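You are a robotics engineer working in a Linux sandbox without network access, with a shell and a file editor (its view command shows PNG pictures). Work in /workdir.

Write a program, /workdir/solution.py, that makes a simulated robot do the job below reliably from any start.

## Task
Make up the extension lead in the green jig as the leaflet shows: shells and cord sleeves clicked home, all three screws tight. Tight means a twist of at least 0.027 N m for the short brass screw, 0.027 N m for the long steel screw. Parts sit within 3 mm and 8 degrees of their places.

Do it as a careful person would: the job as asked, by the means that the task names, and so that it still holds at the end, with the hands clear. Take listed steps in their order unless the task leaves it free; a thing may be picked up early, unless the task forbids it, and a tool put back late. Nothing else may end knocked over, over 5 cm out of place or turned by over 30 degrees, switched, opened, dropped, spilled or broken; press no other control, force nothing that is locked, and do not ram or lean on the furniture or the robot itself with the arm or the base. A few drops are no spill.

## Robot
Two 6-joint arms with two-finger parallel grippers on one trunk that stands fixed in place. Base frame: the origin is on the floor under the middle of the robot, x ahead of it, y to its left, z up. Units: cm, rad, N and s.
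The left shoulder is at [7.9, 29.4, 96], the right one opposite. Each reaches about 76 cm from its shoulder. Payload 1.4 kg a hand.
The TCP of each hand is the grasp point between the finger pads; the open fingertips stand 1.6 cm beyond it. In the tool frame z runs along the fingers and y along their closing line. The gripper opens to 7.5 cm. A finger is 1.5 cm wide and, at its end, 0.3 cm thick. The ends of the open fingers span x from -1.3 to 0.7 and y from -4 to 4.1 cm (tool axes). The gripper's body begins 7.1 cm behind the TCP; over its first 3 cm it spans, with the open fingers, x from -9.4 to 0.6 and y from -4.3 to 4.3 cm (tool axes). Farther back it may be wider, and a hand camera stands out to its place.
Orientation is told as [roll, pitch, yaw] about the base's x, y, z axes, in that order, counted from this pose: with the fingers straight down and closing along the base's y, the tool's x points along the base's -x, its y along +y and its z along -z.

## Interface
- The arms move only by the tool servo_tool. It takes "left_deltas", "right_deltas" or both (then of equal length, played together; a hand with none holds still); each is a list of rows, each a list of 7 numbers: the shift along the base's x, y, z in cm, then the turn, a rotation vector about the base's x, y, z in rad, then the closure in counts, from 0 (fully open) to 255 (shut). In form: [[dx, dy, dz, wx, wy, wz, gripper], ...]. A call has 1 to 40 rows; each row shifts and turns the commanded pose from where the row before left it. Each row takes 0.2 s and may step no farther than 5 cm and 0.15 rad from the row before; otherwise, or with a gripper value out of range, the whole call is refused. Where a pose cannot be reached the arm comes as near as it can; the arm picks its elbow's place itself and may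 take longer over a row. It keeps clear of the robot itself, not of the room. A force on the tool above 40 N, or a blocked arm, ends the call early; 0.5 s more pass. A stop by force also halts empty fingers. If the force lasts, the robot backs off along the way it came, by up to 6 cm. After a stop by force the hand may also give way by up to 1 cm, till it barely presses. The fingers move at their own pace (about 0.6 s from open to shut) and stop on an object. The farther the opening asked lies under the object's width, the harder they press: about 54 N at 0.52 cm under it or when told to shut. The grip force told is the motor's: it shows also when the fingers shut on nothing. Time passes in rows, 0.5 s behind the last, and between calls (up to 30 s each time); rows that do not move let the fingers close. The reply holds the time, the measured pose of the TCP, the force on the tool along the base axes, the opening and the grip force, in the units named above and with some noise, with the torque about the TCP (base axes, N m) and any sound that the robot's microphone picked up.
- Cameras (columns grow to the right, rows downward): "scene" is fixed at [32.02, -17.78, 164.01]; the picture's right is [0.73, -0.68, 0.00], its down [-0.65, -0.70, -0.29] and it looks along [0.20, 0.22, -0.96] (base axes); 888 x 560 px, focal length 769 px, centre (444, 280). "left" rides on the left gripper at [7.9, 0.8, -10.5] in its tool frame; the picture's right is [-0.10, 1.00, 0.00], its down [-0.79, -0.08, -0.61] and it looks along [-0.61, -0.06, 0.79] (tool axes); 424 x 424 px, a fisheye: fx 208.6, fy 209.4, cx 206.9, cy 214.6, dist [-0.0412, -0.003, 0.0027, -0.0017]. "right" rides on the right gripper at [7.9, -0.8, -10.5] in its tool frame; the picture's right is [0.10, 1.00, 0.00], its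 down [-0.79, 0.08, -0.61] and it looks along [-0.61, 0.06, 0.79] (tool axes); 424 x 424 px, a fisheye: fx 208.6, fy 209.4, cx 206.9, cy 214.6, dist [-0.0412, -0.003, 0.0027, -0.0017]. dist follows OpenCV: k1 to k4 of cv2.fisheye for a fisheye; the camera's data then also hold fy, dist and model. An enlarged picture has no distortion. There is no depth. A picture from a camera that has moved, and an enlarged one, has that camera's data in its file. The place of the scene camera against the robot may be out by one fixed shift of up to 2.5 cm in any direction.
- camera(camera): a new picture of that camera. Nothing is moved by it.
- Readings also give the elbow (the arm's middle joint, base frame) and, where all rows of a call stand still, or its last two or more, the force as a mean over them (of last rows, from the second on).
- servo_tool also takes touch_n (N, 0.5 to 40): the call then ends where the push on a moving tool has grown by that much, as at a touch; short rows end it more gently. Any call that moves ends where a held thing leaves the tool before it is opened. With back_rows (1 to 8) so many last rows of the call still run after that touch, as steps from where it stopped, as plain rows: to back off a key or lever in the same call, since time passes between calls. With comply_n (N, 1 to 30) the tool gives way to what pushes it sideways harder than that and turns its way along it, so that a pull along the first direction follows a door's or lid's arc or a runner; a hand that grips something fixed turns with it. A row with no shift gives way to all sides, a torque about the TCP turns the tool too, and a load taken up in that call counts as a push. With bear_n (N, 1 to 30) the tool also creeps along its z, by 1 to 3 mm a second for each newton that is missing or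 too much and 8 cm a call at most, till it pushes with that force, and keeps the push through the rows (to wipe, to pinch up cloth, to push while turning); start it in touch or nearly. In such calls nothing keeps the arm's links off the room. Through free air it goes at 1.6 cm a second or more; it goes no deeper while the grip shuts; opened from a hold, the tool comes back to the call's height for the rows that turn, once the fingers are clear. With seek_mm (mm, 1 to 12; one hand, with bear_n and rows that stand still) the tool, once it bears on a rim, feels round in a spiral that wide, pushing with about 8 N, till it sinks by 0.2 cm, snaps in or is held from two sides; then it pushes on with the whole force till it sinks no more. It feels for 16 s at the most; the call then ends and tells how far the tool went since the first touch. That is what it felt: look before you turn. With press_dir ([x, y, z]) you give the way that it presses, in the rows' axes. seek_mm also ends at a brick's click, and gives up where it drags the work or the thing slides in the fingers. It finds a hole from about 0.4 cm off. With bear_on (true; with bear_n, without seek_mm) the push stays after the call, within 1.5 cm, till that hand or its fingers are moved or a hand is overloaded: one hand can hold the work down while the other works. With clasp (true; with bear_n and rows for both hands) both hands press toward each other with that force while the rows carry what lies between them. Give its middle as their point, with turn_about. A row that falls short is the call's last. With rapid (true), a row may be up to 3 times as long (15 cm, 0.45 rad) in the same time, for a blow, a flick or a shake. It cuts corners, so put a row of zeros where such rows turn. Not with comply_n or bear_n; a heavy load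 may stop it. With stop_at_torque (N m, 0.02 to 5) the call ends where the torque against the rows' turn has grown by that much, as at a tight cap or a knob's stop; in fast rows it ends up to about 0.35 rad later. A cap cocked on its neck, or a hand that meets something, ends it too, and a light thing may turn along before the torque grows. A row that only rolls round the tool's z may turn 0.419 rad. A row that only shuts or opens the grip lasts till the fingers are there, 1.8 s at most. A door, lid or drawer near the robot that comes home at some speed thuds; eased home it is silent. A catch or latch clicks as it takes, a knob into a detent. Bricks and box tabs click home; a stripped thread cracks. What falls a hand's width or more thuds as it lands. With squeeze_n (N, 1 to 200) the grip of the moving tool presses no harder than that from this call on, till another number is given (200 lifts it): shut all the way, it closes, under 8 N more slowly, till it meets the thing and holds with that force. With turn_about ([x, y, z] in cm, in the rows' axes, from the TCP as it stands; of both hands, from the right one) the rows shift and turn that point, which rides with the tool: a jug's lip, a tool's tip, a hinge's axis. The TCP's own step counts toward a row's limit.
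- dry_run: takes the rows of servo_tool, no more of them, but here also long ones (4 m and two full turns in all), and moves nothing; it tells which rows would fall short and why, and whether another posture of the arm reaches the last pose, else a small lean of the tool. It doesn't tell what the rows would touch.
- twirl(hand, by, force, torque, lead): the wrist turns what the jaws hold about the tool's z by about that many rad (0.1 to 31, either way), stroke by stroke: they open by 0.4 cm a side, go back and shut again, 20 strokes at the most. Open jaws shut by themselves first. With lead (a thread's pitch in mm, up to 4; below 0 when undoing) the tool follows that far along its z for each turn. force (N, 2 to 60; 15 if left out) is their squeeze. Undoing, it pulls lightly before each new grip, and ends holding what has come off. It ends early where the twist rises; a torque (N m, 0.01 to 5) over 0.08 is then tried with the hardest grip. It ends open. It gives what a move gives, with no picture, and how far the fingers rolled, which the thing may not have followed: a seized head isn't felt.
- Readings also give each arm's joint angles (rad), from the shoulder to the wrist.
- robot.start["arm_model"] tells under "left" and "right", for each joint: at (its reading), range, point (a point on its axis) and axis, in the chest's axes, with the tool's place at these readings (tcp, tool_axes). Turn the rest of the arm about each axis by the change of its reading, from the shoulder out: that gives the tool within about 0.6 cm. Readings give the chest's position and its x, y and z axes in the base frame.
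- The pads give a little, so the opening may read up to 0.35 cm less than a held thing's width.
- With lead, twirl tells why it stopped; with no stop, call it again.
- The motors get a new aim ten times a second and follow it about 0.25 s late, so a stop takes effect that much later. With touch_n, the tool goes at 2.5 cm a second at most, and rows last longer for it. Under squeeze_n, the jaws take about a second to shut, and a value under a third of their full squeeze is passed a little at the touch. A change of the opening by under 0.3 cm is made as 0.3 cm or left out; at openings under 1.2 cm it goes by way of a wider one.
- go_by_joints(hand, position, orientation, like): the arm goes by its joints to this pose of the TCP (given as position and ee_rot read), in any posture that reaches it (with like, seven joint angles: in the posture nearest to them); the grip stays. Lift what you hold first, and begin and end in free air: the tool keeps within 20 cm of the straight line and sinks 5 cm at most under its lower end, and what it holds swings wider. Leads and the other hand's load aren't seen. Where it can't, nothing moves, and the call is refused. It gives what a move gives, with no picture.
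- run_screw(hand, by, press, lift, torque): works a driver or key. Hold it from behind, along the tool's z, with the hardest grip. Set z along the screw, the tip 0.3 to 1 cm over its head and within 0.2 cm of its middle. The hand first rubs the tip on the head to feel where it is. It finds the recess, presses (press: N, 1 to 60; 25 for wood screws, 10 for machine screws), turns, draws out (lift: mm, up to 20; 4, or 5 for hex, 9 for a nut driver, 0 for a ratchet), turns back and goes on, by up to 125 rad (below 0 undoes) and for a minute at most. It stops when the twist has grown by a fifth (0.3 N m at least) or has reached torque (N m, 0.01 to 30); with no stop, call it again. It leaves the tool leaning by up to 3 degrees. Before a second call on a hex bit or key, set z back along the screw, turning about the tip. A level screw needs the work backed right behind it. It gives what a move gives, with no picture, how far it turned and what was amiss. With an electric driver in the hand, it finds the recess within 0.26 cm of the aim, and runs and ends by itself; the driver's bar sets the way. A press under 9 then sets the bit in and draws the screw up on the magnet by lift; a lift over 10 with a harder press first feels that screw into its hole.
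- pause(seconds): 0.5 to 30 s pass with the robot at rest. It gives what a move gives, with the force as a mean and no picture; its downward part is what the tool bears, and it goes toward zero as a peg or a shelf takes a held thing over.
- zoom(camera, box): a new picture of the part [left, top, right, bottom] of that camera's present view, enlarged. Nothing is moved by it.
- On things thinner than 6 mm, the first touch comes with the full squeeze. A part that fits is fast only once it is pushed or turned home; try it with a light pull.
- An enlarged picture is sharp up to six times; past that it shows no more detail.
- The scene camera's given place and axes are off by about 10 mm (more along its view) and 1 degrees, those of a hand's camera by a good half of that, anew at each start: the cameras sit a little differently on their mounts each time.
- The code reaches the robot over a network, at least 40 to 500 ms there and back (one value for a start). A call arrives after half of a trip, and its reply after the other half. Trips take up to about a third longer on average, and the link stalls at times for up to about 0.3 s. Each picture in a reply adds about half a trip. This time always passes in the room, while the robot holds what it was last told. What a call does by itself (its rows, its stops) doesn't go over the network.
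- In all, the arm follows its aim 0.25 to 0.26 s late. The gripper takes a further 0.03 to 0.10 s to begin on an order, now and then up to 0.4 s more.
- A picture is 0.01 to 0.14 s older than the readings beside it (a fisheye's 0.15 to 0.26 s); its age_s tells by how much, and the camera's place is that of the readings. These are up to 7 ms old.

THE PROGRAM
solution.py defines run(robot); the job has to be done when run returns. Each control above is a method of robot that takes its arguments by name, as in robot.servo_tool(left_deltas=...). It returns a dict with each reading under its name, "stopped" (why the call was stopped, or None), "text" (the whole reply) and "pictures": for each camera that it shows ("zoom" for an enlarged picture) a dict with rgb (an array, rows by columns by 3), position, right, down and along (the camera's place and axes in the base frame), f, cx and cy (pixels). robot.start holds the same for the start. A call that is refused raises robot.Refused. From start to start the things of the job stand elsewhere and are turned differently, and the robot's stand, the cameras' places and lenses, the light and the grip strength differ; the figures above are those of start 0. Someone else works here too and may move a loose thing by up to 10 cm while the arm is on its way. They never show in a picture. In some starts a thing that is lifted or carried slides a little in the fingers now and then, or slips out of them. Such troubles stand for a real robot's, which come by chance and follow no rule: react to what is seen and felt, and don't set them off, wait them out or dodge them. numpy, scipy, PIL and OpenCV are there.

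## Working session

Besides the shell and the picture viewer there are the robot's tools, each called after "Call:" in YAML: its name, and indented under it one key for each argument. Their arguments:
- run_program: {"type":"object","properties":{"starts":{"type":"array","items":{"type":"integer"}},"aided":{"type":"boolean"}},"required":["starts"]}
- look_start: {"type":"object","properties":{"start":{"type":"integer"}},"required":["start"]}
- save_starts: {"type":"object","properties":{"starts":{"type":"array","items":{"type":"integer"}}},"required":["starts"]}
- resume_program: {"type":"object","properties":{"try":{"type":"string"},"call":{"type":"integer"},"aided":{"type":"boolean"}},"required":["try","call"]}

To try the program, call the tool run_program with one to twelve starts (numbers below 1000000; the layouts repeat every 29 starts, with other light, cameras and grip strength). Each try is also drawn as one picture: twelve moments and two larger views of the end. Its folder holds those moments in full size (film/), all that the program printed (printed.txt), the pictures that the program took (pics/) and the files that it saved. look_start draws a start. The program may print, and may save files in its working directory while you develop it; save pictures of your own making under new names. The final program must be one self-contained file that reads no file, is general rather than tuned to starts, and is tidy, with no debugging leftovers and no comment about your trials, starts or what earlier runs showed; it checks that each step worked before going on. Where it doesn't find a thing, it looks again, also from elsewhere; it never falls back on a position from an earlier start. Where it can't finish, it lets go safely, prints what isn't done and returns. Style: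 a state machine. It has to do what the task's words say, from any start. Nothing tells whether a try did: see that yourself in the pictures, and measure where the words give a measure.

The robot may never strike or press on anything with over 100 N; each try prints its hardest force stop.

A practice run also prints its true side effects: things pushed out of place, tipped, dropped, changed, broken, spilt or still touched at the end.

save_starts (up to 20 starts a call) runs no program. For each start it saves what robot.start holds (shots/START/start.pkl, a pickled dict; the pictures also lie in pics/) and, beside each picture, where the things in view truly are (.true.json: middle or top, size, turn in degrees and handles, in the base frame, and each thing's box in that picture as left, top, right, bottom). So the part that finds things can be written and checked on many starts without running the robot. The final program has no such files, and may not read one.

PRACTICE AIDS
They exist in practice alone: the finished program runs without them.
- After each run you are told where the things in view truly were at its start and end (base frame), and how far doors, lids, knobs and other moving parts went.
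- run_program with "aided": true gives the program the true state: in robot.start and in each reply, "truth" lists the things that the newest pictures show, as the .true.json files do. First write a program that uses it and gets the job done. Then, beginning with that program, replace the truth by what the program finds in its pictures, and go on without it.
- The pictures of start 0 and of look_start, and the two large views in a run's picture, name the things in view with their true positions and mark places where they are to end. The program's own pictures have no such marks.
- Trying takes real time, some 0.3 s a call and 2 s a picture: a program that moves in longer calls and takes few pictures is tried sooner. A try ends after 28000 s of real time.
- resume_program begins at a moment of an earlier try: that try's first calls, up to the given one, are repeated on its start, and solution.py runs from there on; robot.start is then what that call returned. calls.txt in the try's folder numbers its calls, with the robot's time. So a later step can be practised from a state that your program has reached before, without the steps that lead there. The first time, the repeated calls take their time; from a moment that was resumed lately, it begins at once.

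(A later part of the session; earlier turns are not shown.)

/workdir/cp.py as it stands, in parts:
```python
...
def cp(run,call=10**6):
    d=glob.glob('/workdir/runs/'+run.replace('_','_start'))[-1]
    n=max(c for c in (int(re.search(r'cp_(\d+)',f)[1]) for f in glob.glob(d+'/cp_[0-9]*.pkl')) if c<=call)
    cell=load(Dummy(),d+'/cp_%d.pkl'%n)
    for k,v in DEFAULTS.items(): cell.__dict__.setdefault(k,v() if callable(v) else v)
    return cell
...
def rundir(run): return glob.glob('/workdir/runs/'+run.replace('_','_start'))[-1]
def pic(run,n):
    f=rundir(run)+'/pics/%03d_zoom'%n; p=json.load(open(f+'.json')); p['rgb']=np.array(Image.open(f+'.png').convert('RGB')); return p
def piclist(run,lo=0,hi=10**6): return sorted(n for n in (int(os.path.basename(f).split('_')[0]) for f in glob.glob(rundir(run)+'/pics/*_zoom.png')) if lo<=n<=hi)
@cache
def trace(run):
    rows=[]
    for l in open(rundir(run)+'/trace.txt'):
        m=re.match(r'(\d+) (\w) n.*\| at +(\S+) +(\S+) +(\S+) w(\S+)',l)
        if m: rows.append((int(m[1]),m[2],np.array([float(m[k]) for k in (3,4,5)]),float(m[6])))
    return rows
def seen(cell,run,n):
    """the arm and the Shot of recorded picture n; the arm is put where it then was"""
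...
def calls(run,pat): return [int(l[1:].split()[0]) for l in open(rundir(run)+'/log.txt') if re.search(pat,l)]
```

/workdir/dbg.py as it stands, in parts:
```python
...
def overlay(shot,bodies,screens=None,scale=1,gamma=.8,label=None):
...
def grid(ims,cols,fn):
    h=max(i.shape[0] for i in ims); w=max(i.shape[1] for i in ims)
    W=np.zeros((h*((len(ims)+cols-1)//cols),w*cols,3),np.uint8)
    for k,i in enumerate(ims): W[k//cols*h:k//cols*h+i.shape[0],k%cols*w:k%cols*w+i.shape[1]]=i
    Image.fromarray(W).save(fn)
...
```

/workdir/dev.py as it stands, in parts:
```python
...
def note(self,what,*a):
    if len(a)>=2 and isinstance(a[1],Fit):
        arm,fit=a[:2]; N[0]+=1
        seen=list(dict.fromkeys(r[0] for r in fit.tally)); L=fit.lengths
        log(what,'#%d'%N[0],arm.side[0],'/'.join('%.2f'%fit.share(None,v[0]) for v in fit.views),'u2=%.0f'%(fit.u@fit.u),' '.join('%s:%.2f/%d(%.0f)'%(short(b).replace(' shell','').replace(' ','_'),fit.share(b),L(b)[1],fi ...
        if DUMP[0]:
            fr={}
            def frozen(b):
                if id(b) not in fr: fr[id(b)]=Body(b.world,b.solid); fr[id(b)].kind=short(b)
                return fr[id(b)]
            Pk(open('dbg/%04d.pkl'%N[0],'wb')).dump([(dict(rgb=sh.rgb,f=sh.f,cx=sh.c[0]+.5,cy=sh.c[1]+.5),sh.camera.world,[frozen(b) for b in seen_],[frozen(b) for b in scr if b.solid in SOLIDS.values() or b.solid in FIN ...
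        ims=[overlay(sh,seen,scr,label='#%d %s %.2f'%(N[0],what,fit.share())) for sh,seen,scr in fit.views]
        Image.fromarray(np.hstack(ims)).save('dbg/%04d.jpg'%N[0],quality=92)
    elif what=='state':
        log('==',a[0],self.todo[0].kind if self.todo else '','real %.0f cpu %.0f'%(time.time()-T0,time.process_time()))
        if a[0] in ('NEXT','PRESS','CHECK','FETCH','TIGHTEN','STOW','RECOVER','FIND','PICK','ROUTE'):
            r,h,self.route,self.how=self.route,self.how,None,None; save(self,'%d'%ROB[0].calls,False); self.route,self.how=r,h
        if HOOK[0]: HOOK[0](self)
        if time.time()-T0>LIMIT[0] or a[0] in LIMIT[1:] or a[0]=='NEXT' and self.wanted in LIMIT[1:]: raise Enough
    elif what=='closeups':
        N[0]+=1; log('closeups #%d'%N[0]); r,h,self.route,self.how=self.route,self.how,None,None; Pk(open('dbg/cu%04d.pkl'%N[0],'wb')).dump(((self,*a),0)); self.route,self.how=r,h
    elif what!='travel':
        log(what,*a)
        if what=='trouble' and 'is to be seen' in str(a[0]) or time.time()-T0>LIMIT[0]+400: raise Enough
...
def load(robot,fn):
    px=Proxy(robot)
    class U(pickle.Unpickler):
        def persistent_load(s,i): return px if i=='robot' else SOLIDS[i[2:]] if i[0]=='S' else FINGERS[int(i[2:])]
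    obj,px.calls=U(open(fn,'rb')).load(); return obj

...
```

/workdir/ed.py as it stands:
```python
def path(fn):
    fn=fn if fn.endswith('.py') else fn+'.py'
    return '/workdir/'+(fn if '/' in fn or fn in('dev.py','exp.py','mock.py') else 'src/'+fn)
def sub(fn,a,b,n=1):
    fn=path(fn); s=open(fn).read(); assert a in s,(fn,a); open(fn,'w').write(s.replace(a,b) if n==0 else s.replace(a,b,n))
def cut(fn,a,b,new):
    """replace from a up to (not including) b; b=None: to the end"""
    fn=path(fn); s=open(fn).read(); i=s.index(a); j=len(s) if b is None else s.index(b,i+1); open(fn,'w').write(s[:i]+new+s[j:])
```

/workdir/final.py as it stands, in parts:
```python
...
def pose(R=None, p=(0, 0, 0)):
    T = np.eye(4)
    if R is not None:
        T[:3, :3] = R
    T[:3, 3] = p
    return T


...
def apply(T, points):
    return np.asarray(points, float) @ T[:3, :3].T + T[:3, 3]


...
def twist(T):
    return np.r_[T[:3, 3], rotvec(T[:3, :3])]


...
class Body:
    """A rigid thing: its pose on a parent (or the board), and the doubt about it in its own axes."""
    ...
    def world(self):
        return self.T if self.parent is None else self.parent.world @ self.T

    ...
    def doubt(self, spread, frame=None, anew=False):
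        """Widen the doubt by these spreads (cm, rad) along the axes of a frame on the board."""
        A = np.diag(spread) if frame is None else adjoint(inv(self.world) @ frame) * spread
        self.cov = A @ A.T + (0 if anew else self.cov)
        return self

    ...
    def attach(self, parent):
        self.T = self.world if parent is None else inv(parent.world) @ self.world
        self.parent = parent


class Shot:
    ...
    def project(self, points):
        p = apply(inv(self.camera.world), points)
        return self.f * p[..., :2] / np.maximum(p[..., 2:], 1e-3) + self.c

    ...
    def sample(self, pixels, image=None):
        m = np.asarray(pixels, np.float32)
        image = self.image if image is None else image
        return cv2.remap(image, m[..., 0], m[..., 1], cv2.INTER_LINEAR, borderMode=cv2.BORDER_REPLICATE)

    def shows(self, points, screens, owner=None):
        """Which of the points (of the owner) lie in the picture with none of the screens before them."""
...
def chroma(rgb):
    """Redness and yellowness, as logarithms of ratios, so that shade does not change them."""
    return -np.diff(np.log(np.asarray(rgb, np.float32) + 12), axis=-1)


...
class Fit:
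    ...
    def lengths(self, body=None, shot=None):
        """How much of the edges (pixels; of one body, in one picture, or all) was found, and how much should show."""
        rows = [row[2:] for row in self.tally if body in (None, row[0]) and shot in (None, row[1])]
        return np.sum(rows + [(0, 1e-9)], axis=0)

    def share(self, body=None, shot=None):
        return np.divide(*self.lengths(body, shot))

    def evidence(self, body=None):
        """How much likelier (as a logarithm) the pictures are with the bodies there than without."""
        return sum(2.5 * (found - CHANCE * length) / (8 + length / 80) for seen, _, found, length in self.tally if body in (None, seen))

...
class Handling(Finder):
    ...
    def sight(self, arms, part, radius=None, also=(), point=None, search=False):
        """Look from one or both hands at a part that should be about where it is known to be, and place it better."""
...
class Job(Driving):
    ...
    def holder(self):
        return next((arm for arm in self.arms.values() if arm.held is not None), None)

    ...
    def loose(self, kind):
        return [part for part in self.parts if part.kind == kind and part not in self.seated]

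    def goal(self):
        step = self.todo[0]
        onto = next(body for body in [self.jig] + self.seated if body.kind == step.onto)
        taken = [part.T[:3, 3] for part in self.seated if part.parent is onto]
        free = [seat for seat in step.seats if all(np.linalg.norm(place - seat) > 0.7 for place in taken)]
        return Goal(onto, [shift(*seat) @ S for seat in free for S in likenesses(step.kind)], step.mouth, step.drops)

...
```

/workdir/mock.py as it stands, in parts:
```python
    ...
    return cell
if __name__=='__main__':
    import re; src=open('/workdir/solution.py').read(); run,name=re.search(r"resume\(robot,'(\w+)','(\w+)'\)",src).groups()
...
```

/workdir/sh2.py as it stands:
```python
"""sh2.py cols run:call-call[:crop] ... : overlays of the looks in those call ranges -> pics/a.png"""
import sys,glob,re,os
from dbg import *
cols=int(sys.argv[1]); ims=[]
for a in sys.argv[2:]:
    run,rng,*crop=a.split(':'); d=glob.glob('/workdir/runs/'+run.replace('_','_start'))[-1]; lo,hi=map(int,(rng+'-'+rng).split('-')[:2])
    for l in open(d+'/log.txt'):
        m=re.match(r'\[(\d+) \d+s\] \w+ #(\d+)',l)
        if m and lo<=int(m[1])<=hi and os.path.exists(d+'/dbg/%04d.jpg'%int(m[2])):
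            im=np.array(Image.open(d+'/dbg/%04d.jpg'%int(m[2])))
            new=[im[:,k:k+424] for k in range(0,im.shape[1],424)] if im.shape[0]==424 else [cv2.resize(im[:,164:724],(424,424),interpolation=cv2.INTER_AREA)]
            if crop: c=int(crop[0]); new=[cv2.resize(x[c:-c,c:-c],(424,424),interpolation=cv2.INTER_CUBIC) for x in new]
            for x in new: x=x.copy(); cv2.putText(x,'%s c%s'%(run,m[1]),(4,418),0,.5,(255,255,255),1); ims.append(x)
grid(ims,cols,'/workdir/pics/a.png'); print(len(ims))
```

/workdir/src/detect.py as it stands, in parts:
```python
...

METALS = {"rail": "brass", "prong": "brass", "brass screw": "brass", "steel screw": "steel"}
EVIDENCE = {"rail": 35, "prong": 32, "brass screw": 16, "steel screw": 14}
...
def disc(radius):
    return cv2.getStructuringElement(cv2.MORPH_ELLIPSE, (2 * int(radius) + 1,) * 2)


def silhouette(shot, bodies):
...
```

View /workdir/pics/a.png

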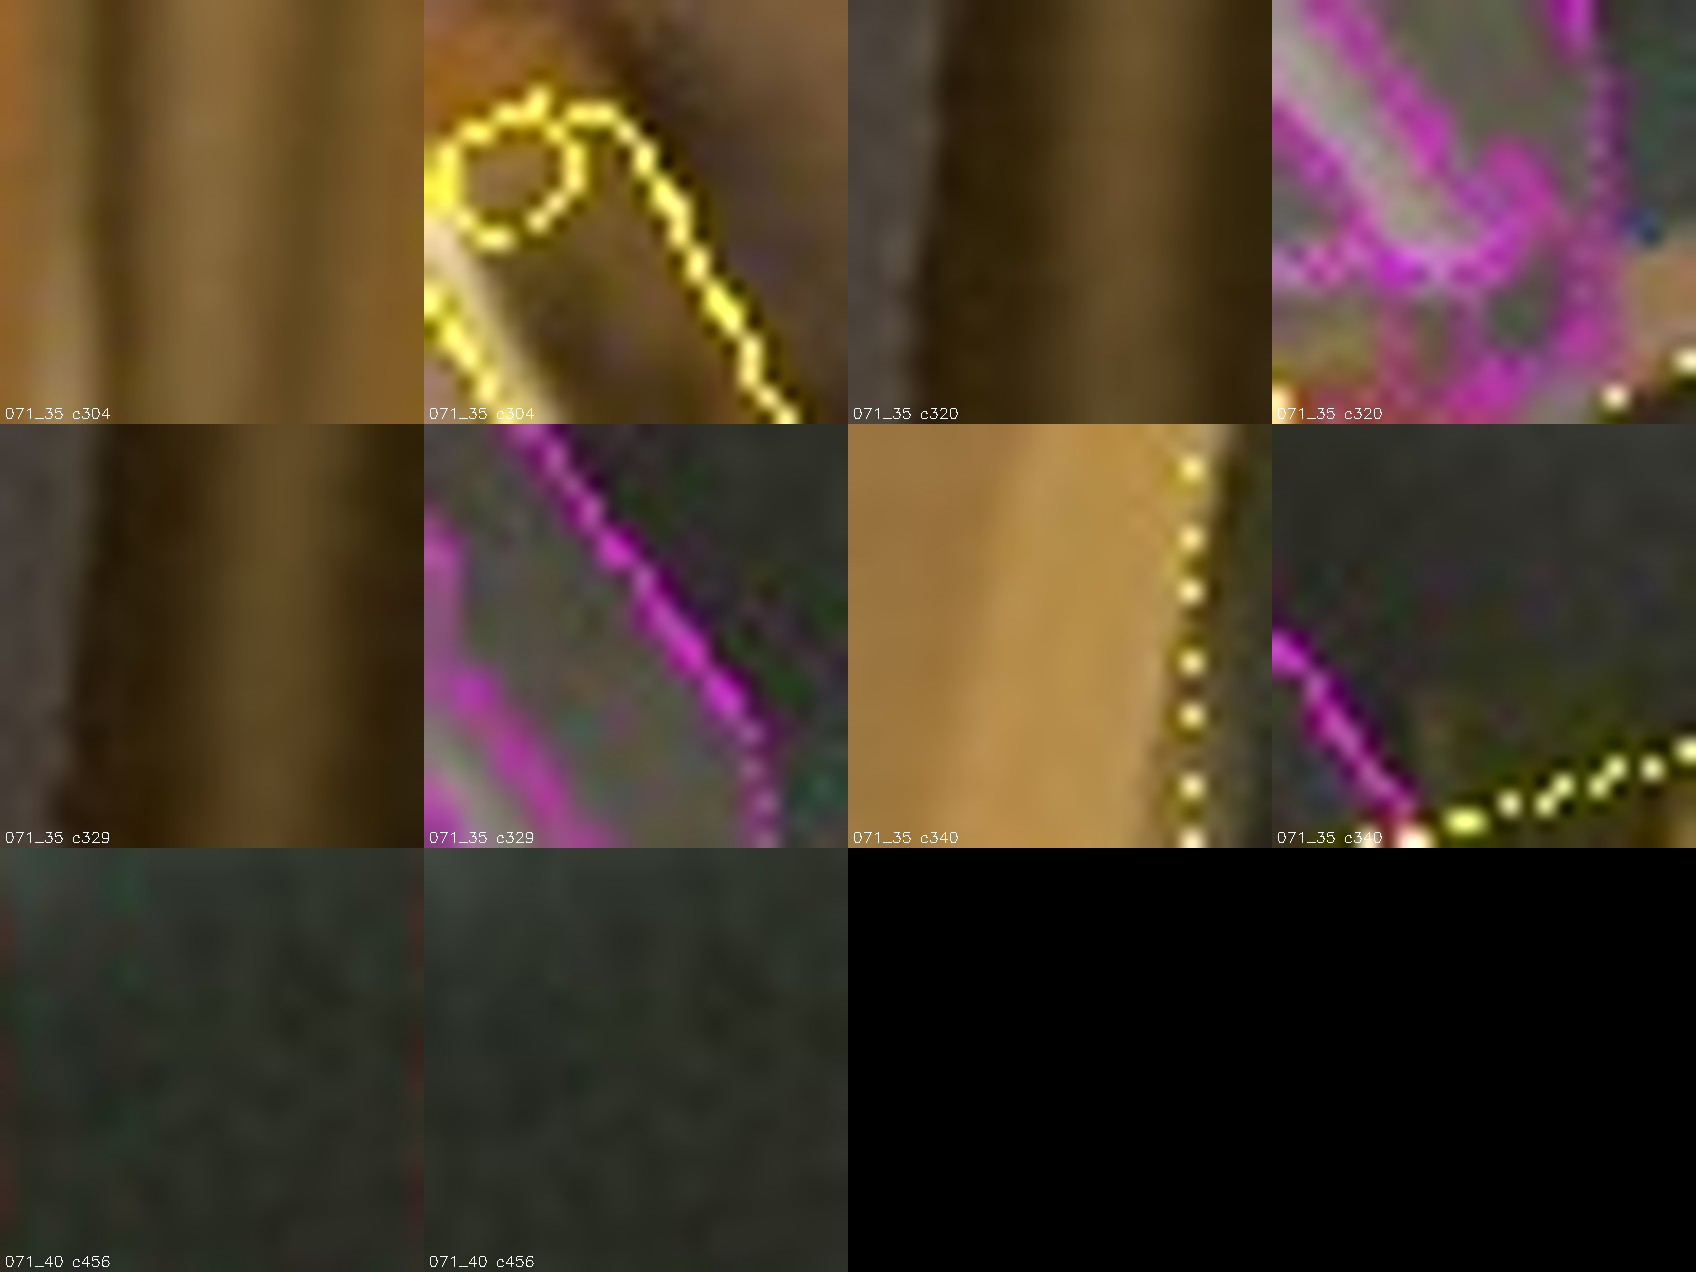

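```bash
cd /workdir; python3 sh2.py 4 071_35:300-340:60 071_40:430-456:60; sed -i 's/^grid(ims,cols/ims=[cv2.resize(x,(340,340),interpolation=cv2.INTER_AREA) for x in ims]\ngrid(ims,cols/' sh2.py;  python3 sh2.py 4 071_35:300-340:60 071_40:430-456:60
```

```text
11
11
```

View /workdir/pics/a.png

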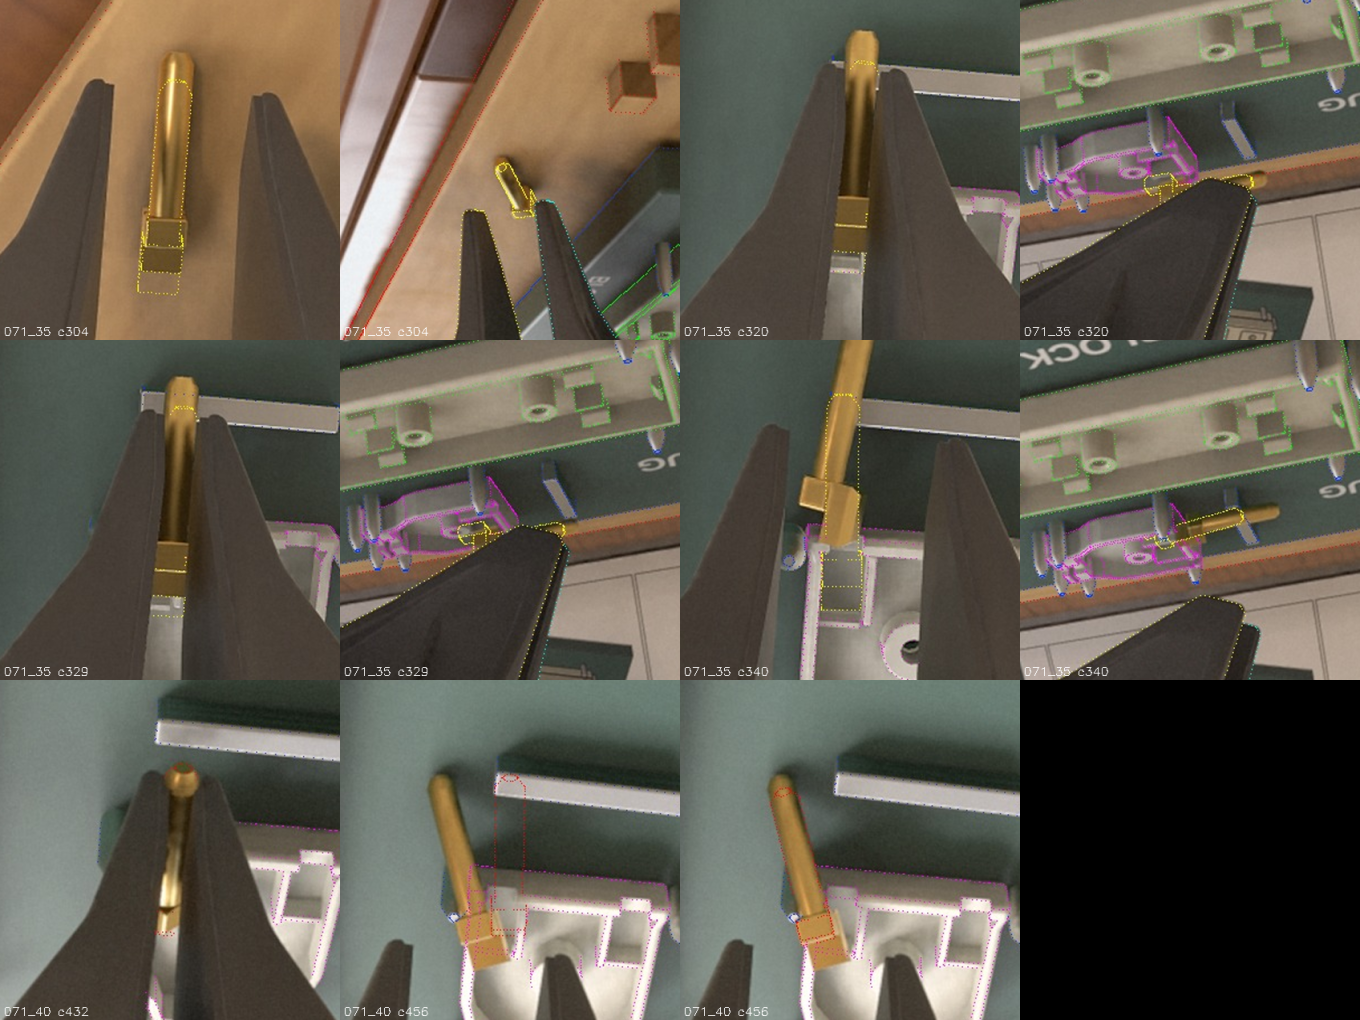

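```bash
cd /workdir
grep -n 'def overlay' -A16 dbg.py | cut -c1-200; grep -n 'def grid' -A5 dbg.py | cut -c1-160; sed -n 132,141p src/parts.py; grep -n 'class Proxy' -A16 dev.py | cut -c1-200; grep -c . runs/071_start35/log.txt; awk '{n=substr($1,2)+0} n>=290 && n<=341' runs/071_start35/log.txt | cut -c1-190
```

```text
7:def overlay(shot,bodies,screens=None,scale=1,gamma=.8,label=None):
8-    im=cv2.resize(np.ascontiguousarray(shot.rgb),None,fx=scale,fy=scale,interpolation=cv2.INTER_CUBIC); im=(255*(im/255.)**gamma).astype(np.uint8)
9-    for k,b in enumerate(bodies):
10-        if b.solid is None or not len(b.solid.points): continue
11-        for p in (Edges(shot,b,bodies if screens is None else screens,1500).pixels+.5)*scale-.5:
12-            x,y=int(round(p[0])),int(round(p[1]))
13-            if 0<=x<im.shape[1] and 0<=y<im.shape[0]: im[y,x]=COL[k%6]
14-    if label: cv2.putText(im,label,(3,14),0,.45,(0,0,0),3,cv2.LINE_AA); cv2.putText(im,label,(3,14),0,.45,(255,255,255),1,cv2.LINE_AA)
15-    return im
16-def grid(ims,cols,fn):
17-    h=max(i.shape[0] for i in ims); w=max(i.shape[1] for i in ims)
18-    W=np.zeros((h*((len(ims)+cols-1)//cols),w*cols,3),np.uint8)
19-    for k,i in enumerate(ims): W[k//cols*h:k//cols*h+i.shape[0],k%cols*w:k%cols*w+i.shape[1]]=i
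20-    Image.fromarray(W).save(fn)
21-def load_pic(fn):
22-    d=json.load(open(fn[:-4]+'.json')); d['rgb']=np.array(Image.open(fn).convert('RGB'))
23-    return d
16:def grid(ims,cols,fn):
17-    h=max(i.shape[0] for i in ims); w=max(i.shape[1] for i in ims)
18-    W=np.zeros((h*((len(ims)+cols-1)//cols),w*cols,3),np.uint8)
19-    for k,i in enumerate(ims): W[k//cols*h:k//cols*h+i.shape[0],k%cols*w:k%cols*w+i.shape[1]]=i
20-    Image.fromarray(W).save(fn)
21-def load_pic(fn):
SOLIDS = {
    "jig": Solid(jig_pieces(), 0.12),
    "board": Solid(board_pieces(), 0.12, [ring(-28.8, y, 0.9, 0.19, 12) for y in (-1.0, -4.5, -8.0)] + [ring(*DRIVER_STAND, 0.41, 16)]),
    "cream lower shell": block_lower(),
    "cream upper shell": block_upper(),
    "white lower shell": plug_lower(),
    "white upper shell": Solid(plug_slab(0.66), 0.07, [ring(PLUG_SCREW, 0, 0.68, 0.295, 16)]),
    "black sleeve": sleeve([(-1.24, 0.25), (-1.38, 0.86), (-1.53, POLE_Y), (-1.7, POLE_Y)], -2.11),
    "white sleeve": sleeve([(-1.36, 0.24), (-1.94, 0.82), (-2.29, POLE_Y), (-2.73, POLE_Y)], -3.13),
    "prong": prong(),
14:class Proxy:
15-    def __init__(s,r,calls=0): s.r=r; s.start=r.start; s.calls=calls; s.t=0; s.Refused=r.Refused; s.truth={}; s.see(r.start); ROB[0]=s
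16-    def see(s,r):
17-        s.t=r.get('time_s',s.t)
18-        if r.get('truth'): s.last_truth=r['truth']
19-    def __getattr__(s,k):
20-        if k.startswith('__') or k in('r','last_truth'): raise AttributeError(k)
21-        def f(**a):
22-            r=getattr(s.r,k)(**a); s.calls+=1; s.see(r)
23-            if r.get('stopped'): log('STOPPED',r['stopped'])
24-            for l in r['text'].split('\n'):
25-                if 'sound' in l or 'heard' in l or 'click' in l or 'thud' in l or 'crack' in l: log('SOUND',l[:200])
26-            return r
27-        return f
28-def short(b): return getattr(b,'kind','f' if b.solid in FINGERS.values() else 'hand')
29-def note(self,what,*a):
30-    if len(a)>=2 and isinstance(a[1],Fit):
609
[290 640s] look #75 l 0.58/0.60 u2=11 jig:0.58/3015(95) white_lower:0.56/3503(92) f:0.78/271(32) | w:0.04,0.01,0.03,-0.3,-0.1,0.0 j:0.03,-0.01,-0.00,0.0,0.0,0.1 h:0.17,-0.09,-0.02,-0.0,0.1,0
[290 640s] seat white lower shell [ 0.041  0.007  0.034 -0.004 -0.001  0.001]
[290 640s] == CHECK white lower shell real 1125 cpu 179
[290 640s] TRUE [2.2 3.2 1.9 0.  0. ] est [2.3  3.23 1.92]
[290 640s] check white lower shell [ 0.041  0.007  0.034 -0.004 -0.001  0.001]
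[290 640s] == NEXT prong real 1125 cpu 179
[290 640s] TRUE [2.2 3.2 1.9 0.  0. ] est [2.3  3.23 1.92]
[290 640s] == PICK prong real 1125 cpu 179
[290 640s] route prong 0.797
[290 640s] route prong 4.073
[290 640s] PICK right tilt=[14. -0.] x=[-0.8 -0.5] open=1.50 cost=0.16 gT=[-0.13  0.    1.65] w=0.40 drop=0.00 [-4.84 -9.04  0.25  2.28 -9.5  30.31]
[293 659s] spotter 1.742
[298 667s] look #76 r 0.74/0.52 u2=33 jig:0.56/733(39) prong:0.53/872(41) f:0.43/312(12) f:0.80/283(34) | p:0.32,0.02,-0.10,2.3,3.7,-0.5 h:-0.05,0.15,-0.04,-0.3,-0.1,0.0 h:-0.26,0.09,-0.05,-
[304 674s] look #77 r 0.70/0.52 u2=15 jig:0.51/628(29) prong:0.47/826(31) f:0.49/352(17) f:0.82/348(40) | p:0.05,-0.02,-0.03,0.1,-0.2,0.0 h:-0.01,0.01,-0.00,-0.0,-0.0,-0.0 h:0.08,-0.00,0.05,
[313 687s] shut [-0.015 -0.024  0.102  0.001 -0.001  0.002] 0.41 0.4 16.0
[315 691s] == ROUTE prong real 1172 cpu 185
[315 691s] step SEAT 0.487 True
[315 691s] == SEAT prong real 1172 cpu 185
[315 691s] PUT right tilt=[24. -0.] x=[-0.9  0. ] open=1.50 cost=0.49 gT=[-0.13  0.    1.65] w=0.40 drop=0.10 [-2.25 -0.95  0.55  0.    0.    0.  ]
[316 694s] spotter 2.383
[320 701s] look #78 r 0.77/0.56 u2=26 jig:0.70/1729(97) white_lower:0.55/1992(76) prong:0.32/343(6) f:0.50/176(11) f:0.72/439(38) | p:-0.03,0.01,-0.13,-0.8,0.8,-0.3 w:-0.01,-0.01,0.00,-0.2,0
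[329 710s] look #79 r 0.67/0.56 u2=7 jig:0.69/1722(95) white_lower:0.57/1765(74) prong:0.31/333(5) f:0.51/174(11) f:0.71/432(37) | p:-0.01,0.00,-0.00,0.1,0.2,-0.1 w:-0.00,-0.00,0.00,-0.1,-0.
[336 721s] put (array([ 0.05 , -0.196, -0.099]), array([-0.009, -0.004, -0.001])) [-1.121  2.685  1.018]
[340 724s] look #80 r 0.58/0.57 u2=16 jig:0.69/1996(107) white_lower:0.54/2848(81) prong:0.31/840(9) f:0.62/120(12) f:0.69/393(33) | p:0.02,-0.09,-0.10,0.8,-3.3,4.2 w:-0.00,-0.00,0.00,-0.0,0
[340 724s] seat prong [ 0.017 -0.088 -0.098  0.014 -0.058  0.074]
[340 724s] == CHECK prong real 1206 cpu 190
[340 724s] TRUE [ -0.9   2.1   2.2  -7.  109. ] est [0.02 2.15 2.05]
[340 724s] check prong [ 0.017 -0.088 -0.098  0.014 -0.058  0.074]
[340 724s] == NEXT prong real 1206 cpu 190
[340 724s] TRUE [ -0.9   2.1   2.2  -7.  109. ] est [0.02 2.15 2.05]
[340 724s] == PICK prong real 1206 cpu 190
[340 724s] route prong 4.806
[340 724s] PICK left tilt=[-2. -2.] x=[ 0.4 -0.9] open=0.84 cost=0.46 gT=[-0.54  0.    1.69] w=0.40 drop=0.00 [-13.71  -4.8    0.24  -4.53 -10.01 -67.3 ]
```

```bash
cd /workdir; cp -r src src_c11; cat > rep.py <<'E'
"""offline replay of recorded sights. cases(run) -> list of (name, fn); fn() runs the sights and returns (cell, part, fits)"""
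from cp import *
from dbg import overlay,grid
def lines(run): return [(int(m[1]),m[2]) for m in (re.match(r'\[(\d+) \d+s\] (.*)',l) for l in open(rundir(run)+'/log.txt')) if m]
def group(run,n):
    P=set(piclist(run)); g=[n]
    while g[0]-1 in P and len(g)<2: g.insert(0,g[0]-1)
    return g
def play(cell,run,n,part,also=(),method='sight'):
    got=[seen(cell,run,k) for k in group(run,n)]
    if len(got)==2 and got[0][0] is got[1][0]: got=got[1:]
    for arm,shot in got: shot.wood=arm.wood; arm.picture=(lambda *a,shot=shot:shot)
    try: fit=cell.sight([a for a,_ in got],part,also=also)
    except Lost: fit=None
    for arm,_ in got: del arm.picture
    return fit,[s for _,s in got]
def cases(run,kinds=('prong','rail','brass screw')):
    L=lines(run); out=[]; kind=None
    for i,(n,l) in enumerate(L):
        m=re.match(r'== (\w+) (.*) real',l)
        if m: kind=m[2]
        if kind not in kinds: continue
        def looks(stop):
            r=[]
            for k,t in L[i+1:]:
                if t.startswith(stop) or t.startswith('trouble'): break
                if t.startswith('look') and k not in r: r.append(k)
            return r
        if l.startswith('PICK'): out.append(('pick',run,n,kind,looks('shut'),np.array(re.findall(r'\[([^\]]*)\]',l)[-1].split(),float)))
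        if l.startswith('PUT'): out.append(('put',run,n,kind,looks('put '),L[i-1][1].split()[1]))
        if l.startswith('== CHECK'): out.append(('check',run,n,kind,[n],None))
    return out
def do(case):
    what,run,n,kind,ns,extra=case; cell=cp(run,n); cell.note=lambda *a:None; cell.find_jig=lambda arm:None; res=[]
    if what=='pick':
        part=min(cell.loose(kind),key=lambda p:np.linalg.norm(p.world[:3,3]-extra[:3])); also=[]
        part.doubt((0.06,0.06,0.02,0.01,0.01,0.02),pose(None,part.middle))
    elif what=='put':
        part=cell.holder.held; also=[cell.goal().onto if extra=='SEAT' else cell.board]
    else:
        part=cell.part; also=[part.parent]; part.T=cell.seat; part.doubt((0.1,0.1,0.15,0.04,0.04,0.04),pose(None,part.middle),anew=True)
    before=part.T
    for k in ns:
        fit,shots=play(cell,run,k,part,also); res.append(fit)
    return cell,part,twist(inv(before)@part.T),res,shots
def tile(cell,part,shot,label,size=200):
    im=overlay(shot,[cell.board,part],cell.screens,1); p=shot.project(part.middle); r=int(shot.f*(part.solid.radius+0.7)/np.linalg.norm(part.middle-shot.camera.world[:3,3]))
    im=overlay(shot,[Body(np.eye(4)),part],cell.screens,1)
    im=cv2.getRectSubPix(im,(2*r,2*r),(float(p[0]),float(p[1]))); im=cv2.resize(im,(size,size),interpolation=cv2.INTER_AREA)
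    cv2.putText(im,label,(2,11),0,.38,(0,0,0),3); cv2.putText(im,label,(2,11),0,.38,(255,255,255),1); return im
E
cat > t14.py <<'E'
from rep import *
import sys,pickle
from multiprocessing import Pool
def job(c):
    t=time.process_time()
    try: cell,part,d,res,shots=do(c)
    except Exception as e:
        import traceback; return '%s %s %d ERR %s'%(c[0],c[1],c[2],traceback.format_exc()[-200:]),[]
    f=res[-1]
    s='%-5s %s %4d %-5s v%d d=%s %s t%.1f'%(c[0],c[1][4:],c[2],c[3][:5],len(shots),np.r_[d[:3].round(2),np.degrees(d[3:]).round(0)],'LOST' if f is None else '%.2f/%d(%.0f)'%(f.share(part),f.lengths(part)[1],f.evidence(part)),time.process_time()-t)
    return re.sub(r' +',' ',s),[tile(cell,part,sh,'%s %s %d'%(c[0],c[1][4:],c[2])) for sh in shots]
if __name__=='__main__':
    kinds=sys.argv[1].split(','); whats=sys.argv[2].split(',')
    C=[c for s in (sys.argv[3].split(',') if len(sys.argv)>3 else range(30,42)) for c in cases('071_%s'%s,kinds) if c[4] and c[0] in whats]
    R=Pool(2).map(job,C,1)
    for s,_ in R: print(s)
    grid([i for _,ims in R for i in ims],8,'/workdir/pics/a.png')
E
cat off.sh; time ./off.sh t14.py prong check
```

```text
#!/bin/bash
# off.sh script.py : run an offline script with its logs in runs_off
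cd /workdir/runs_off; f=$1; shift; python3 /workdir/$f "$@"
check 071_30 379 ERR parent]; part.T=cell.seat; part.doubt((0.1,0.1,0.15,0.04,0.04,0.04),pose(None,part.middle),anew=True)
                          ^^^^^^^^^^^
AttributeError: 'NoneType' object has no attribute 'parent'

check 071_30 488 ERR parent]; part.T=cell.seat; part.doubt((0.1,0.1,0.15,0.04,0.04,0.04),pose(None,part.middle),anew=True)
                          ^^^^^^^^^^^
AttributeError: 'NoneType' object has no attribute 'parent'

check 071_31 367 ERR g').convert('RGB')); return p
                                                   ~~~~^^^^^^^^^^^
FileNotFoundError: [Errno 2] No such file or directory: '/workdir/runs/071_start31/pics/367_zoom.json'

check 071_33 296 ERR parent]; part.T=cell.seat; part.doubt((0.1,0.1,0.15,0.04,0.04,0.04),pose(None,part.middle),anew=True)
                          ^^^^^^^^^^^
AttributeError: 'NoneType' object has no attribute 'parent'

check 071_35 340 ERR parent]; part.T=cell.seat; part.doubt((0.1,0.1,0.15,0.04,0.04,0.04),pose(None,part.middle),anew=True)
                          ^^^^^^^^^^^
AttributeError: 'NoneType' object has no attribute 'parent'

check 071_35 451 ERR parent]; part.T=cell.seat; part.doubt((0.1,0.1,0.15,0.04,0.04,0.04),pose(None,part.middle),anew=True)
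                          ^^^^^^^^^^^
AttributeError: 'NoneType' object has no attribute 'parent'

check 071_36 415 ERR parent]; part.T=cell.seat; part.doubt((0.1,0.1,0.15,0.04,0.04,0.04),pose(None,part.middle),anew=True)
                          ^^^^^^^^^^^
AttributeError: 'NoneType' object has no attribute 'parent'

check 071_36 511 ERR parent]; part.T=cell.seat; part.doubt((0.1,0.1,0.15,0.04,0.04,0.04),pose(None,part.middle),anew=True)
                          ^^^^^^^^^^^
AttributeError: 'NoneType' object has no attribute 'parent'

check 071_37 313 ERR parent]; part.T=cell.seat; part.doubt((0.1,0.1,0.15,0.04,0.04,0.04),pose(None,part.middle),anew=True)
                          ^^^^^^^^^^^
AttributeError: 'NoneType' object has no attribute 'parent'

check 071_37 360 ERR g').convert('RGB')); return p
                                                   ~~~~^^^^^^^^^^^
FileNotFoundError: [Errno 2] No such file or directory: '/workdir/runs/071_start37/pics/360_zoom.json'

check 071_37 411 ERR parent]; part.T=cell.seat; part.doubt((0.1,0.1,0.15,0.04,0.04,0.04),pose(None,part.middle),anew=True)
                          ^^^^^^^^^^^
AttributeError: 'NoneType' object has no attribute 'parent'

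check 071_38 354 ERR g').convert('RGB')); return p
                                                   ~~~~^^^^^^^^^^^
FileNotFoundError: [Errno 2] No such file or directory: '/workdir/runs/071_start38/pics/354_zoom.json'

check 071_39 310 ERR parent]; part.T=cell.seat; part.doubt((0.1,0.1,0.15,0.04,0.04,0.04),pose(None,part.middle),anew=True)
                          ^^^^^^^^^^^
AttributeError: 'NoneType' object has no attribute 'parent'

check 071_39 376 ERR g').convert('RGB')); return p
                                                   ~~~~^^^^^^^^^^^
FileNotFoundError: [Errno 2] No such file or directory: '/workdir/runs/071_start39/pics/376_zoom.json'

check 071_39 443 ERR parent]; part.T=cell.seat; part.doubt((0.1,0.1,0.15,0.04,0.04,0.04),pose(None,part.middle),anew=True)
                          ^^^^^^^^^^^
AttributeError: 'NoneType' object has no attribute 'parent'

check 40 456 prong v1 d=[0. 0. 0. 0. 0. 0.] LOST t1.7
check 071_40 654 ERR parent]; part.T=cell.seat; part.doubt((0.1,0.1,0.15,0.04,0.04,0.04),pose(None,part.middle),anew=True)
                          ^^^^^^^^^^^
AttributeError: 'NoneType' object has no attribute 'parent'

real	0m5.151s
user	0m4.235s
sys	0m0.730s
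```

```bash
cd /workdir; ls runs/071_start35/pics | grep png | awk -F_ '$1>=295 && $1<=342' | tr '\n' ' '; echo; grep -E '^(29[6-9]|30[0-4]|33[6-9]|34[01])\b' runs/071_start35/calls.txt | cut -c1-80 | head -20
```

```text
309_zoom.png 310_zoom.png 315_zoom.png 316_zoom.png 329_zoom.png 330_zoom.png 338_zoom.png 339_zoom.png 
296 667.0 s servo_tool
297 667.1 s zoom
298 667.4 s zoom
299 670.1 s servo_tool
300 671.2 s servo_tool
301 672.5 s servo_tool
302 673.6 s servo_tool
303 673.7 s zoom
304 674.0 s zoom
336 720.6 s servo_tool
337 721.8 s servo_tool
338 724.1 s servo_tool
339 724.3 s zoom
340 724.5 s zoom
341 733.9 s servo_tool
```

```bash
cd /workdir; python3 - <<'E'
from ed import *
cut('./cp.py','def pic(run,n):','@cache\ndef trace','''@cache
def files(run):
    fs=sorted(int(os.path.basename(f).split('_')[0]) for f in glob.glob(rundir(run)+'/pics/*_zoom.png'))
    cs=[int(l.split()[0]) for l in open(rundir(run)+'/calls.txt') if l.strip().endswith('zoom')]
    assert len(fs)<=len(cs),(len(fs),len(cs))
    return dict(zip(cs,fs))
def pic(run,n):
    f=rundir(run)+'/pics/%03d_zoom'%files(run)[n]; p=json.load(open(f+'.json')); p['rgb']=np.array(Image.open(f+'.png').convert('RGB')); return p
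def piclist(run,lo=0,hi=10**6): return sorted(n for n in files(run) if lo<=n<=hi)
''')
sub('./rep.py',"part=cell.part; also=[part.parent]; part.T=cell.seat;","""part=cell.part or cell.seated[-1]
        if part in cell.seated: cell.seated.remove(part); cell.todo.insert(0,next(s for s in LEAFLET if s.kind==kind))
        if part not in cell.parts: cell.parts.append(part)
        part.attach(cell.goal().onto); also=[part.parent]; part.T=cell.seat;""")
E
ls runs/071_start39/pics | grep -c zoom.png; grep -c zoom runs/071_start39/calls.txt;ls runs/071_start35/pics | grep -c zoom.png; grep -c zoom runs/071_start35/calls.txt; time ./off.sh t14.py prong check 2>&1 | cut -c1-150
```

```text
417
417
355
355
check 30 379 prong v2 d=[ 0.02 -0.03 -0.03 2. -5. 1. ] 0.56/849(46) t1.5
check 30 488 prong v2 d=[-0.04 -0.04 0.14 3. -1. 2. ] 0.48/727(32) t1.4
check 31 367 prong v2 d=[-0.05 0.09 0.06 4. -7. -5. ] 0.32/766(10) t1.4
check 33 296 prong v2 d=[ 0.08 -0.01 -0.03 1. -5. 1. ] 0.48/803(33) t1.2
check 35 340 prong v2 d=[-0.01 -0.08 -0.08 1. -6. 4. ] 0.31/830(8) t1.2
check 35 451 prong v2 d=[ 0.1 -0.04 -0.05 0. -5. 0. ] 0.52/813(37) t1.3
check 36 415 prong v2 d=[ 0.05 -0.05 -0.06 2. -5. 1. ] 0.59/862(51) t1.3
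check 36 511 prong v2 d=[ 0.07 -0.04 -0.06 4. -6. 2. ] 0.57/821(47) t1.2
check 37 313 prong v2 d=[ 0.01 -0.01 -0.03 -1. -4. -0. ] 0.46/774(31) t1.3
check 37 360 prong v2 d=[-0.14 -0.07 0.23 -0. -1. 1. ] 0.46/812(31) t1.4
check 37 411 prong v2 d=[-0.08 -0.05 0.16 3. -1. 0. ] 0.50/891(38) t1.4
check 071_38 354 ERR dir/cp.py", line 38, in seen
    _,side,read,w=min(opts,key=lambda o:o[0]); arm=cell.arms[side]; arm.width=w
                  ~~~^^^^^^^^^^^^^^^^^^^^^^^^
ValueError: min() iterable argument is empty

check 39 310 prong v2 d=[ 0. 0. -0.02 -4. -4. -0. ] 0.45/814(29) t1.5
check 39 376 prong v2 d=[ 0.24 -0.01 0.19 10. -1. -2. ] 0.34/896(15) t4.3
check 39 443 prong v2 d=[ 0.03 0.03 -0.02 3. -5. -0. ] 0.56/676(41) t1.5
check 40 456 prong v1 d=[ 0.17 -0.62 -0.06 -9. 3. 17. ] 0.53/417(22) t2.3
check 40 654 prong v2 d=[ 0.01 0.02 -0.01 0. -4. -1. ] 0.54/811(41) t1.4
real	0m17.792s
user	0m29.720s
sys	0m0.641s
```

```bash
cd /workdir; cat > t15.py <<'E'
from rep import *
for s in range(30,42):
    run='071_%d'%s
    try: cell=cp(run,200)
    except Exception as e: print(s,'no cp'); continue
    out={}
    L=lines(run); ns=[n for n,l in L if l.startswith(('look','board')) and n<=200]
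    for n in ns:
        try: arm,shot=seen(cell,run,n)
        except Exception: continue
        o=out.setdefault(arm.side,dict(f=[],w=[],j=[],clip=[]))
        def med(pts,scr,key):
            pts=pts[shot.shows(pts,scr)]
            if len(pts)<15: return
            c=shot.sample(shot.project(pts)[None])[0]; ok=c.max(1)<245
            if key=='w': o['clip'].append(1-ok.mean())
            if ok.sum()>10: o[key].append(np.r_[np.median(chroma(c[ok]),axis=0),np.median(c[ok])])
        med(np.array(list(product(np.arange(-30,30,1.),np.arange(-9.5,9.6,1.),[0.02]))),cell.screens+[cell.jig_slab],'w')
        med(np.array(list(product(np.arange(-7,7,.5),np.arange(-5.8,5.8,.5),[JIG_TOP+.02]))),cell.screens,'j')
        med(np.vstack([apply(b.world,np.array(list(product([0.72],sg*np.array([.3,.4,.5]),np.arange(-4,-1,.2))))) for b,sg in zip(arm.fingers,(1,-1))]),[],'f')
    for side,o in out.items():
        m={k:np.median(o[k],axis=0) if o[k] else np.zeros(3) for k in 'fwj'}
        print(s,side[0],'f',m['f'].round(2),'w-f',(m['w']-m['f'])[:2].round(2),'sd',np.std(o['w'],axis=0)[:2].round(2),'j-f',(m['j']-m['f'])[:2].round(2),'ref-w',(cell.arms[side].wood-m['w'][:2]).round(2),'clip %.2f'%np.mean(o['clip']),len(o['w']))
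E
./off.sh t15.py 2>&1 | sed -E 's/ +/ /g'
```

```text
30 r f [ 0.11 0.09 49.8 ] w-f [0.15 0.31] sd [0.01 0.02] j-f [-0.33 0. ] ref-w [-0.01 -0. ] clip 0.00 12
30 l f [ 0.09 0.06 49.59] w-f [0.15 0.3 ] sd [0.01 0.03] j-f [-0.28 -0.03] ref-w [-0.01 -0.01] clip 0.00 31
31 r f [ 0.09 0.06 62.39] w-f [0.14 0.31] sd [0.04 0.04] j-f [-0.32 -0. ] ref-w [-0. 0.] clip 0.00 10
31 l f [-0.03 -0.01 50.22] w-f [0.16 0.3 ] sd [0.02 0.04] j-f [-0.23 -0.05] ref-w [-0.01 -0. ] clip 0.00 33
32 l f [ 0.05 0.09 40.26] w-f [0.13 0.25] sd [0.01 0.02] j-f [-0.3 -0.05] ref-w [-0.01 -0.01] clip 0.00 19
32 r f [ 0.1 0.1 70.52] w-f [0.16 0.33] sd [0.01 0.04] j-f [-0.31 0.02] ref-w [-0. -0.01] clip 0.09 20
33 l f [ 0.1 0.13 49.22] w-f [0.16 0.32] sd [0.01 0.01] j-f [-0.31 0. ] ref-w [-0.02 -0. ] clip 0.00 28
33 r f [ 0.1 0.1 58.3] w-f [0.17 0.34] sd [0.01 0.01] j-f [-0.3 0.03] ref-w [-0.01 0.01] clip 0.00 14
Traceback (most recent call last):
 File "/workdir/t15.py", line 23, in <module>
 print(s,side[0],'f',m['f'].round(2),'w-f',(m['w']-m['f'])[:2].round(2),'sd',np.std(o['w'],axis=0)[:2].round(2),'j-f',(m['j']-m['f'])[:2].round(2),'ref-w',(cell.arms[side].wood-m['w'][:2]).round(2),'clip %.2f'%np.mean(o['clip']),len(o['w']))
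 ~~~~~~~~~~~~~~~~~~~~^~~~~~~~~~~
TypeError: unsupported operand type(s) for -: 'NoneType' and 'float'
```

```bash
cd /workdir; cat > t16.py <<'E'
from rep import *
for s in range(30,42):
    run='071_%d'%s; cell=cp(run); o={}
    for n in piclist(run,0,30):
        try: arm,shot=seen(cell,run,n)
        except Exception: continue
        if len(o.setdefault(arm.side,[]))>=3: continue
        m=cv2.erode(silhouette(shot,arm.fingers),disc(6))>0
        o[arm.side].append(np.median(chroma(shot.image[m]),axis=0))
    print(s,'  '.join('%s f %s ref-f %s'%(k[0],np.median(v,axis=0).round(2),(cell.arms[k].wood-np.median(v,axis=0)).round(2)) for k,v in o.items()))
E
./off.sh t16.py 2>&1 | sed -E 's/ +/ /g'
```

```text
30 l f [0.06 0.03] ref-f [0.17 0.33] r f [0.08 0.06] ref-f [0.18 0.34]
31 l f [-0.04 -0.02] ref-f [0.15 0.31] r f [-0.05 -0.02] ref-f [0.28 0.39]
32 l f [0.01 0.03] ref-f [0.16 0.3 ] r f [0.09 0.09] ref-f [0.16 0.33]
33 l f [0.07 0.09] ref-f [0.17 0.36] r f [0.09 0.09] ref-f [0.17 0.36]
34 l f [0.19 0.11] ref-f [-0.13 0.27] r f [0.21 0.14] ref-f [0.02 0.24]
35 l f [0.11 0.07] ref-f [0.16 0.34] r f [0.12 0.09] ref-f [0.16 0.35]
36 l f [0.08 0.11] ref-f [0.15 0.3 ] r f [0.11 0.16] ref-f [0.12 0.23]
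37 l f [0.03 0.01] ref-f [0.16 0.32] r f [0.08 0.02] ref-f [0.17 0.34]
38 l f [0.1 0.06] ref-f [0.16 0.32] r f [0.11 0.08] ref-f [0.13 0.31]
39 l f [0.06 0.05] ref-f [0.1 0.32] r f [0.07 0.07] ref-f [0.21 0.37]
40 l f [0.08 0.07] ref-f [0.14 0.29] r f [0.09 0.1 ] ref-f [0.16 0.3 ]
41 l f [0.08 0.09] ref-f [0.11 0.24] r f [0.07 0.07] ref-f [0.13 0.29]
```

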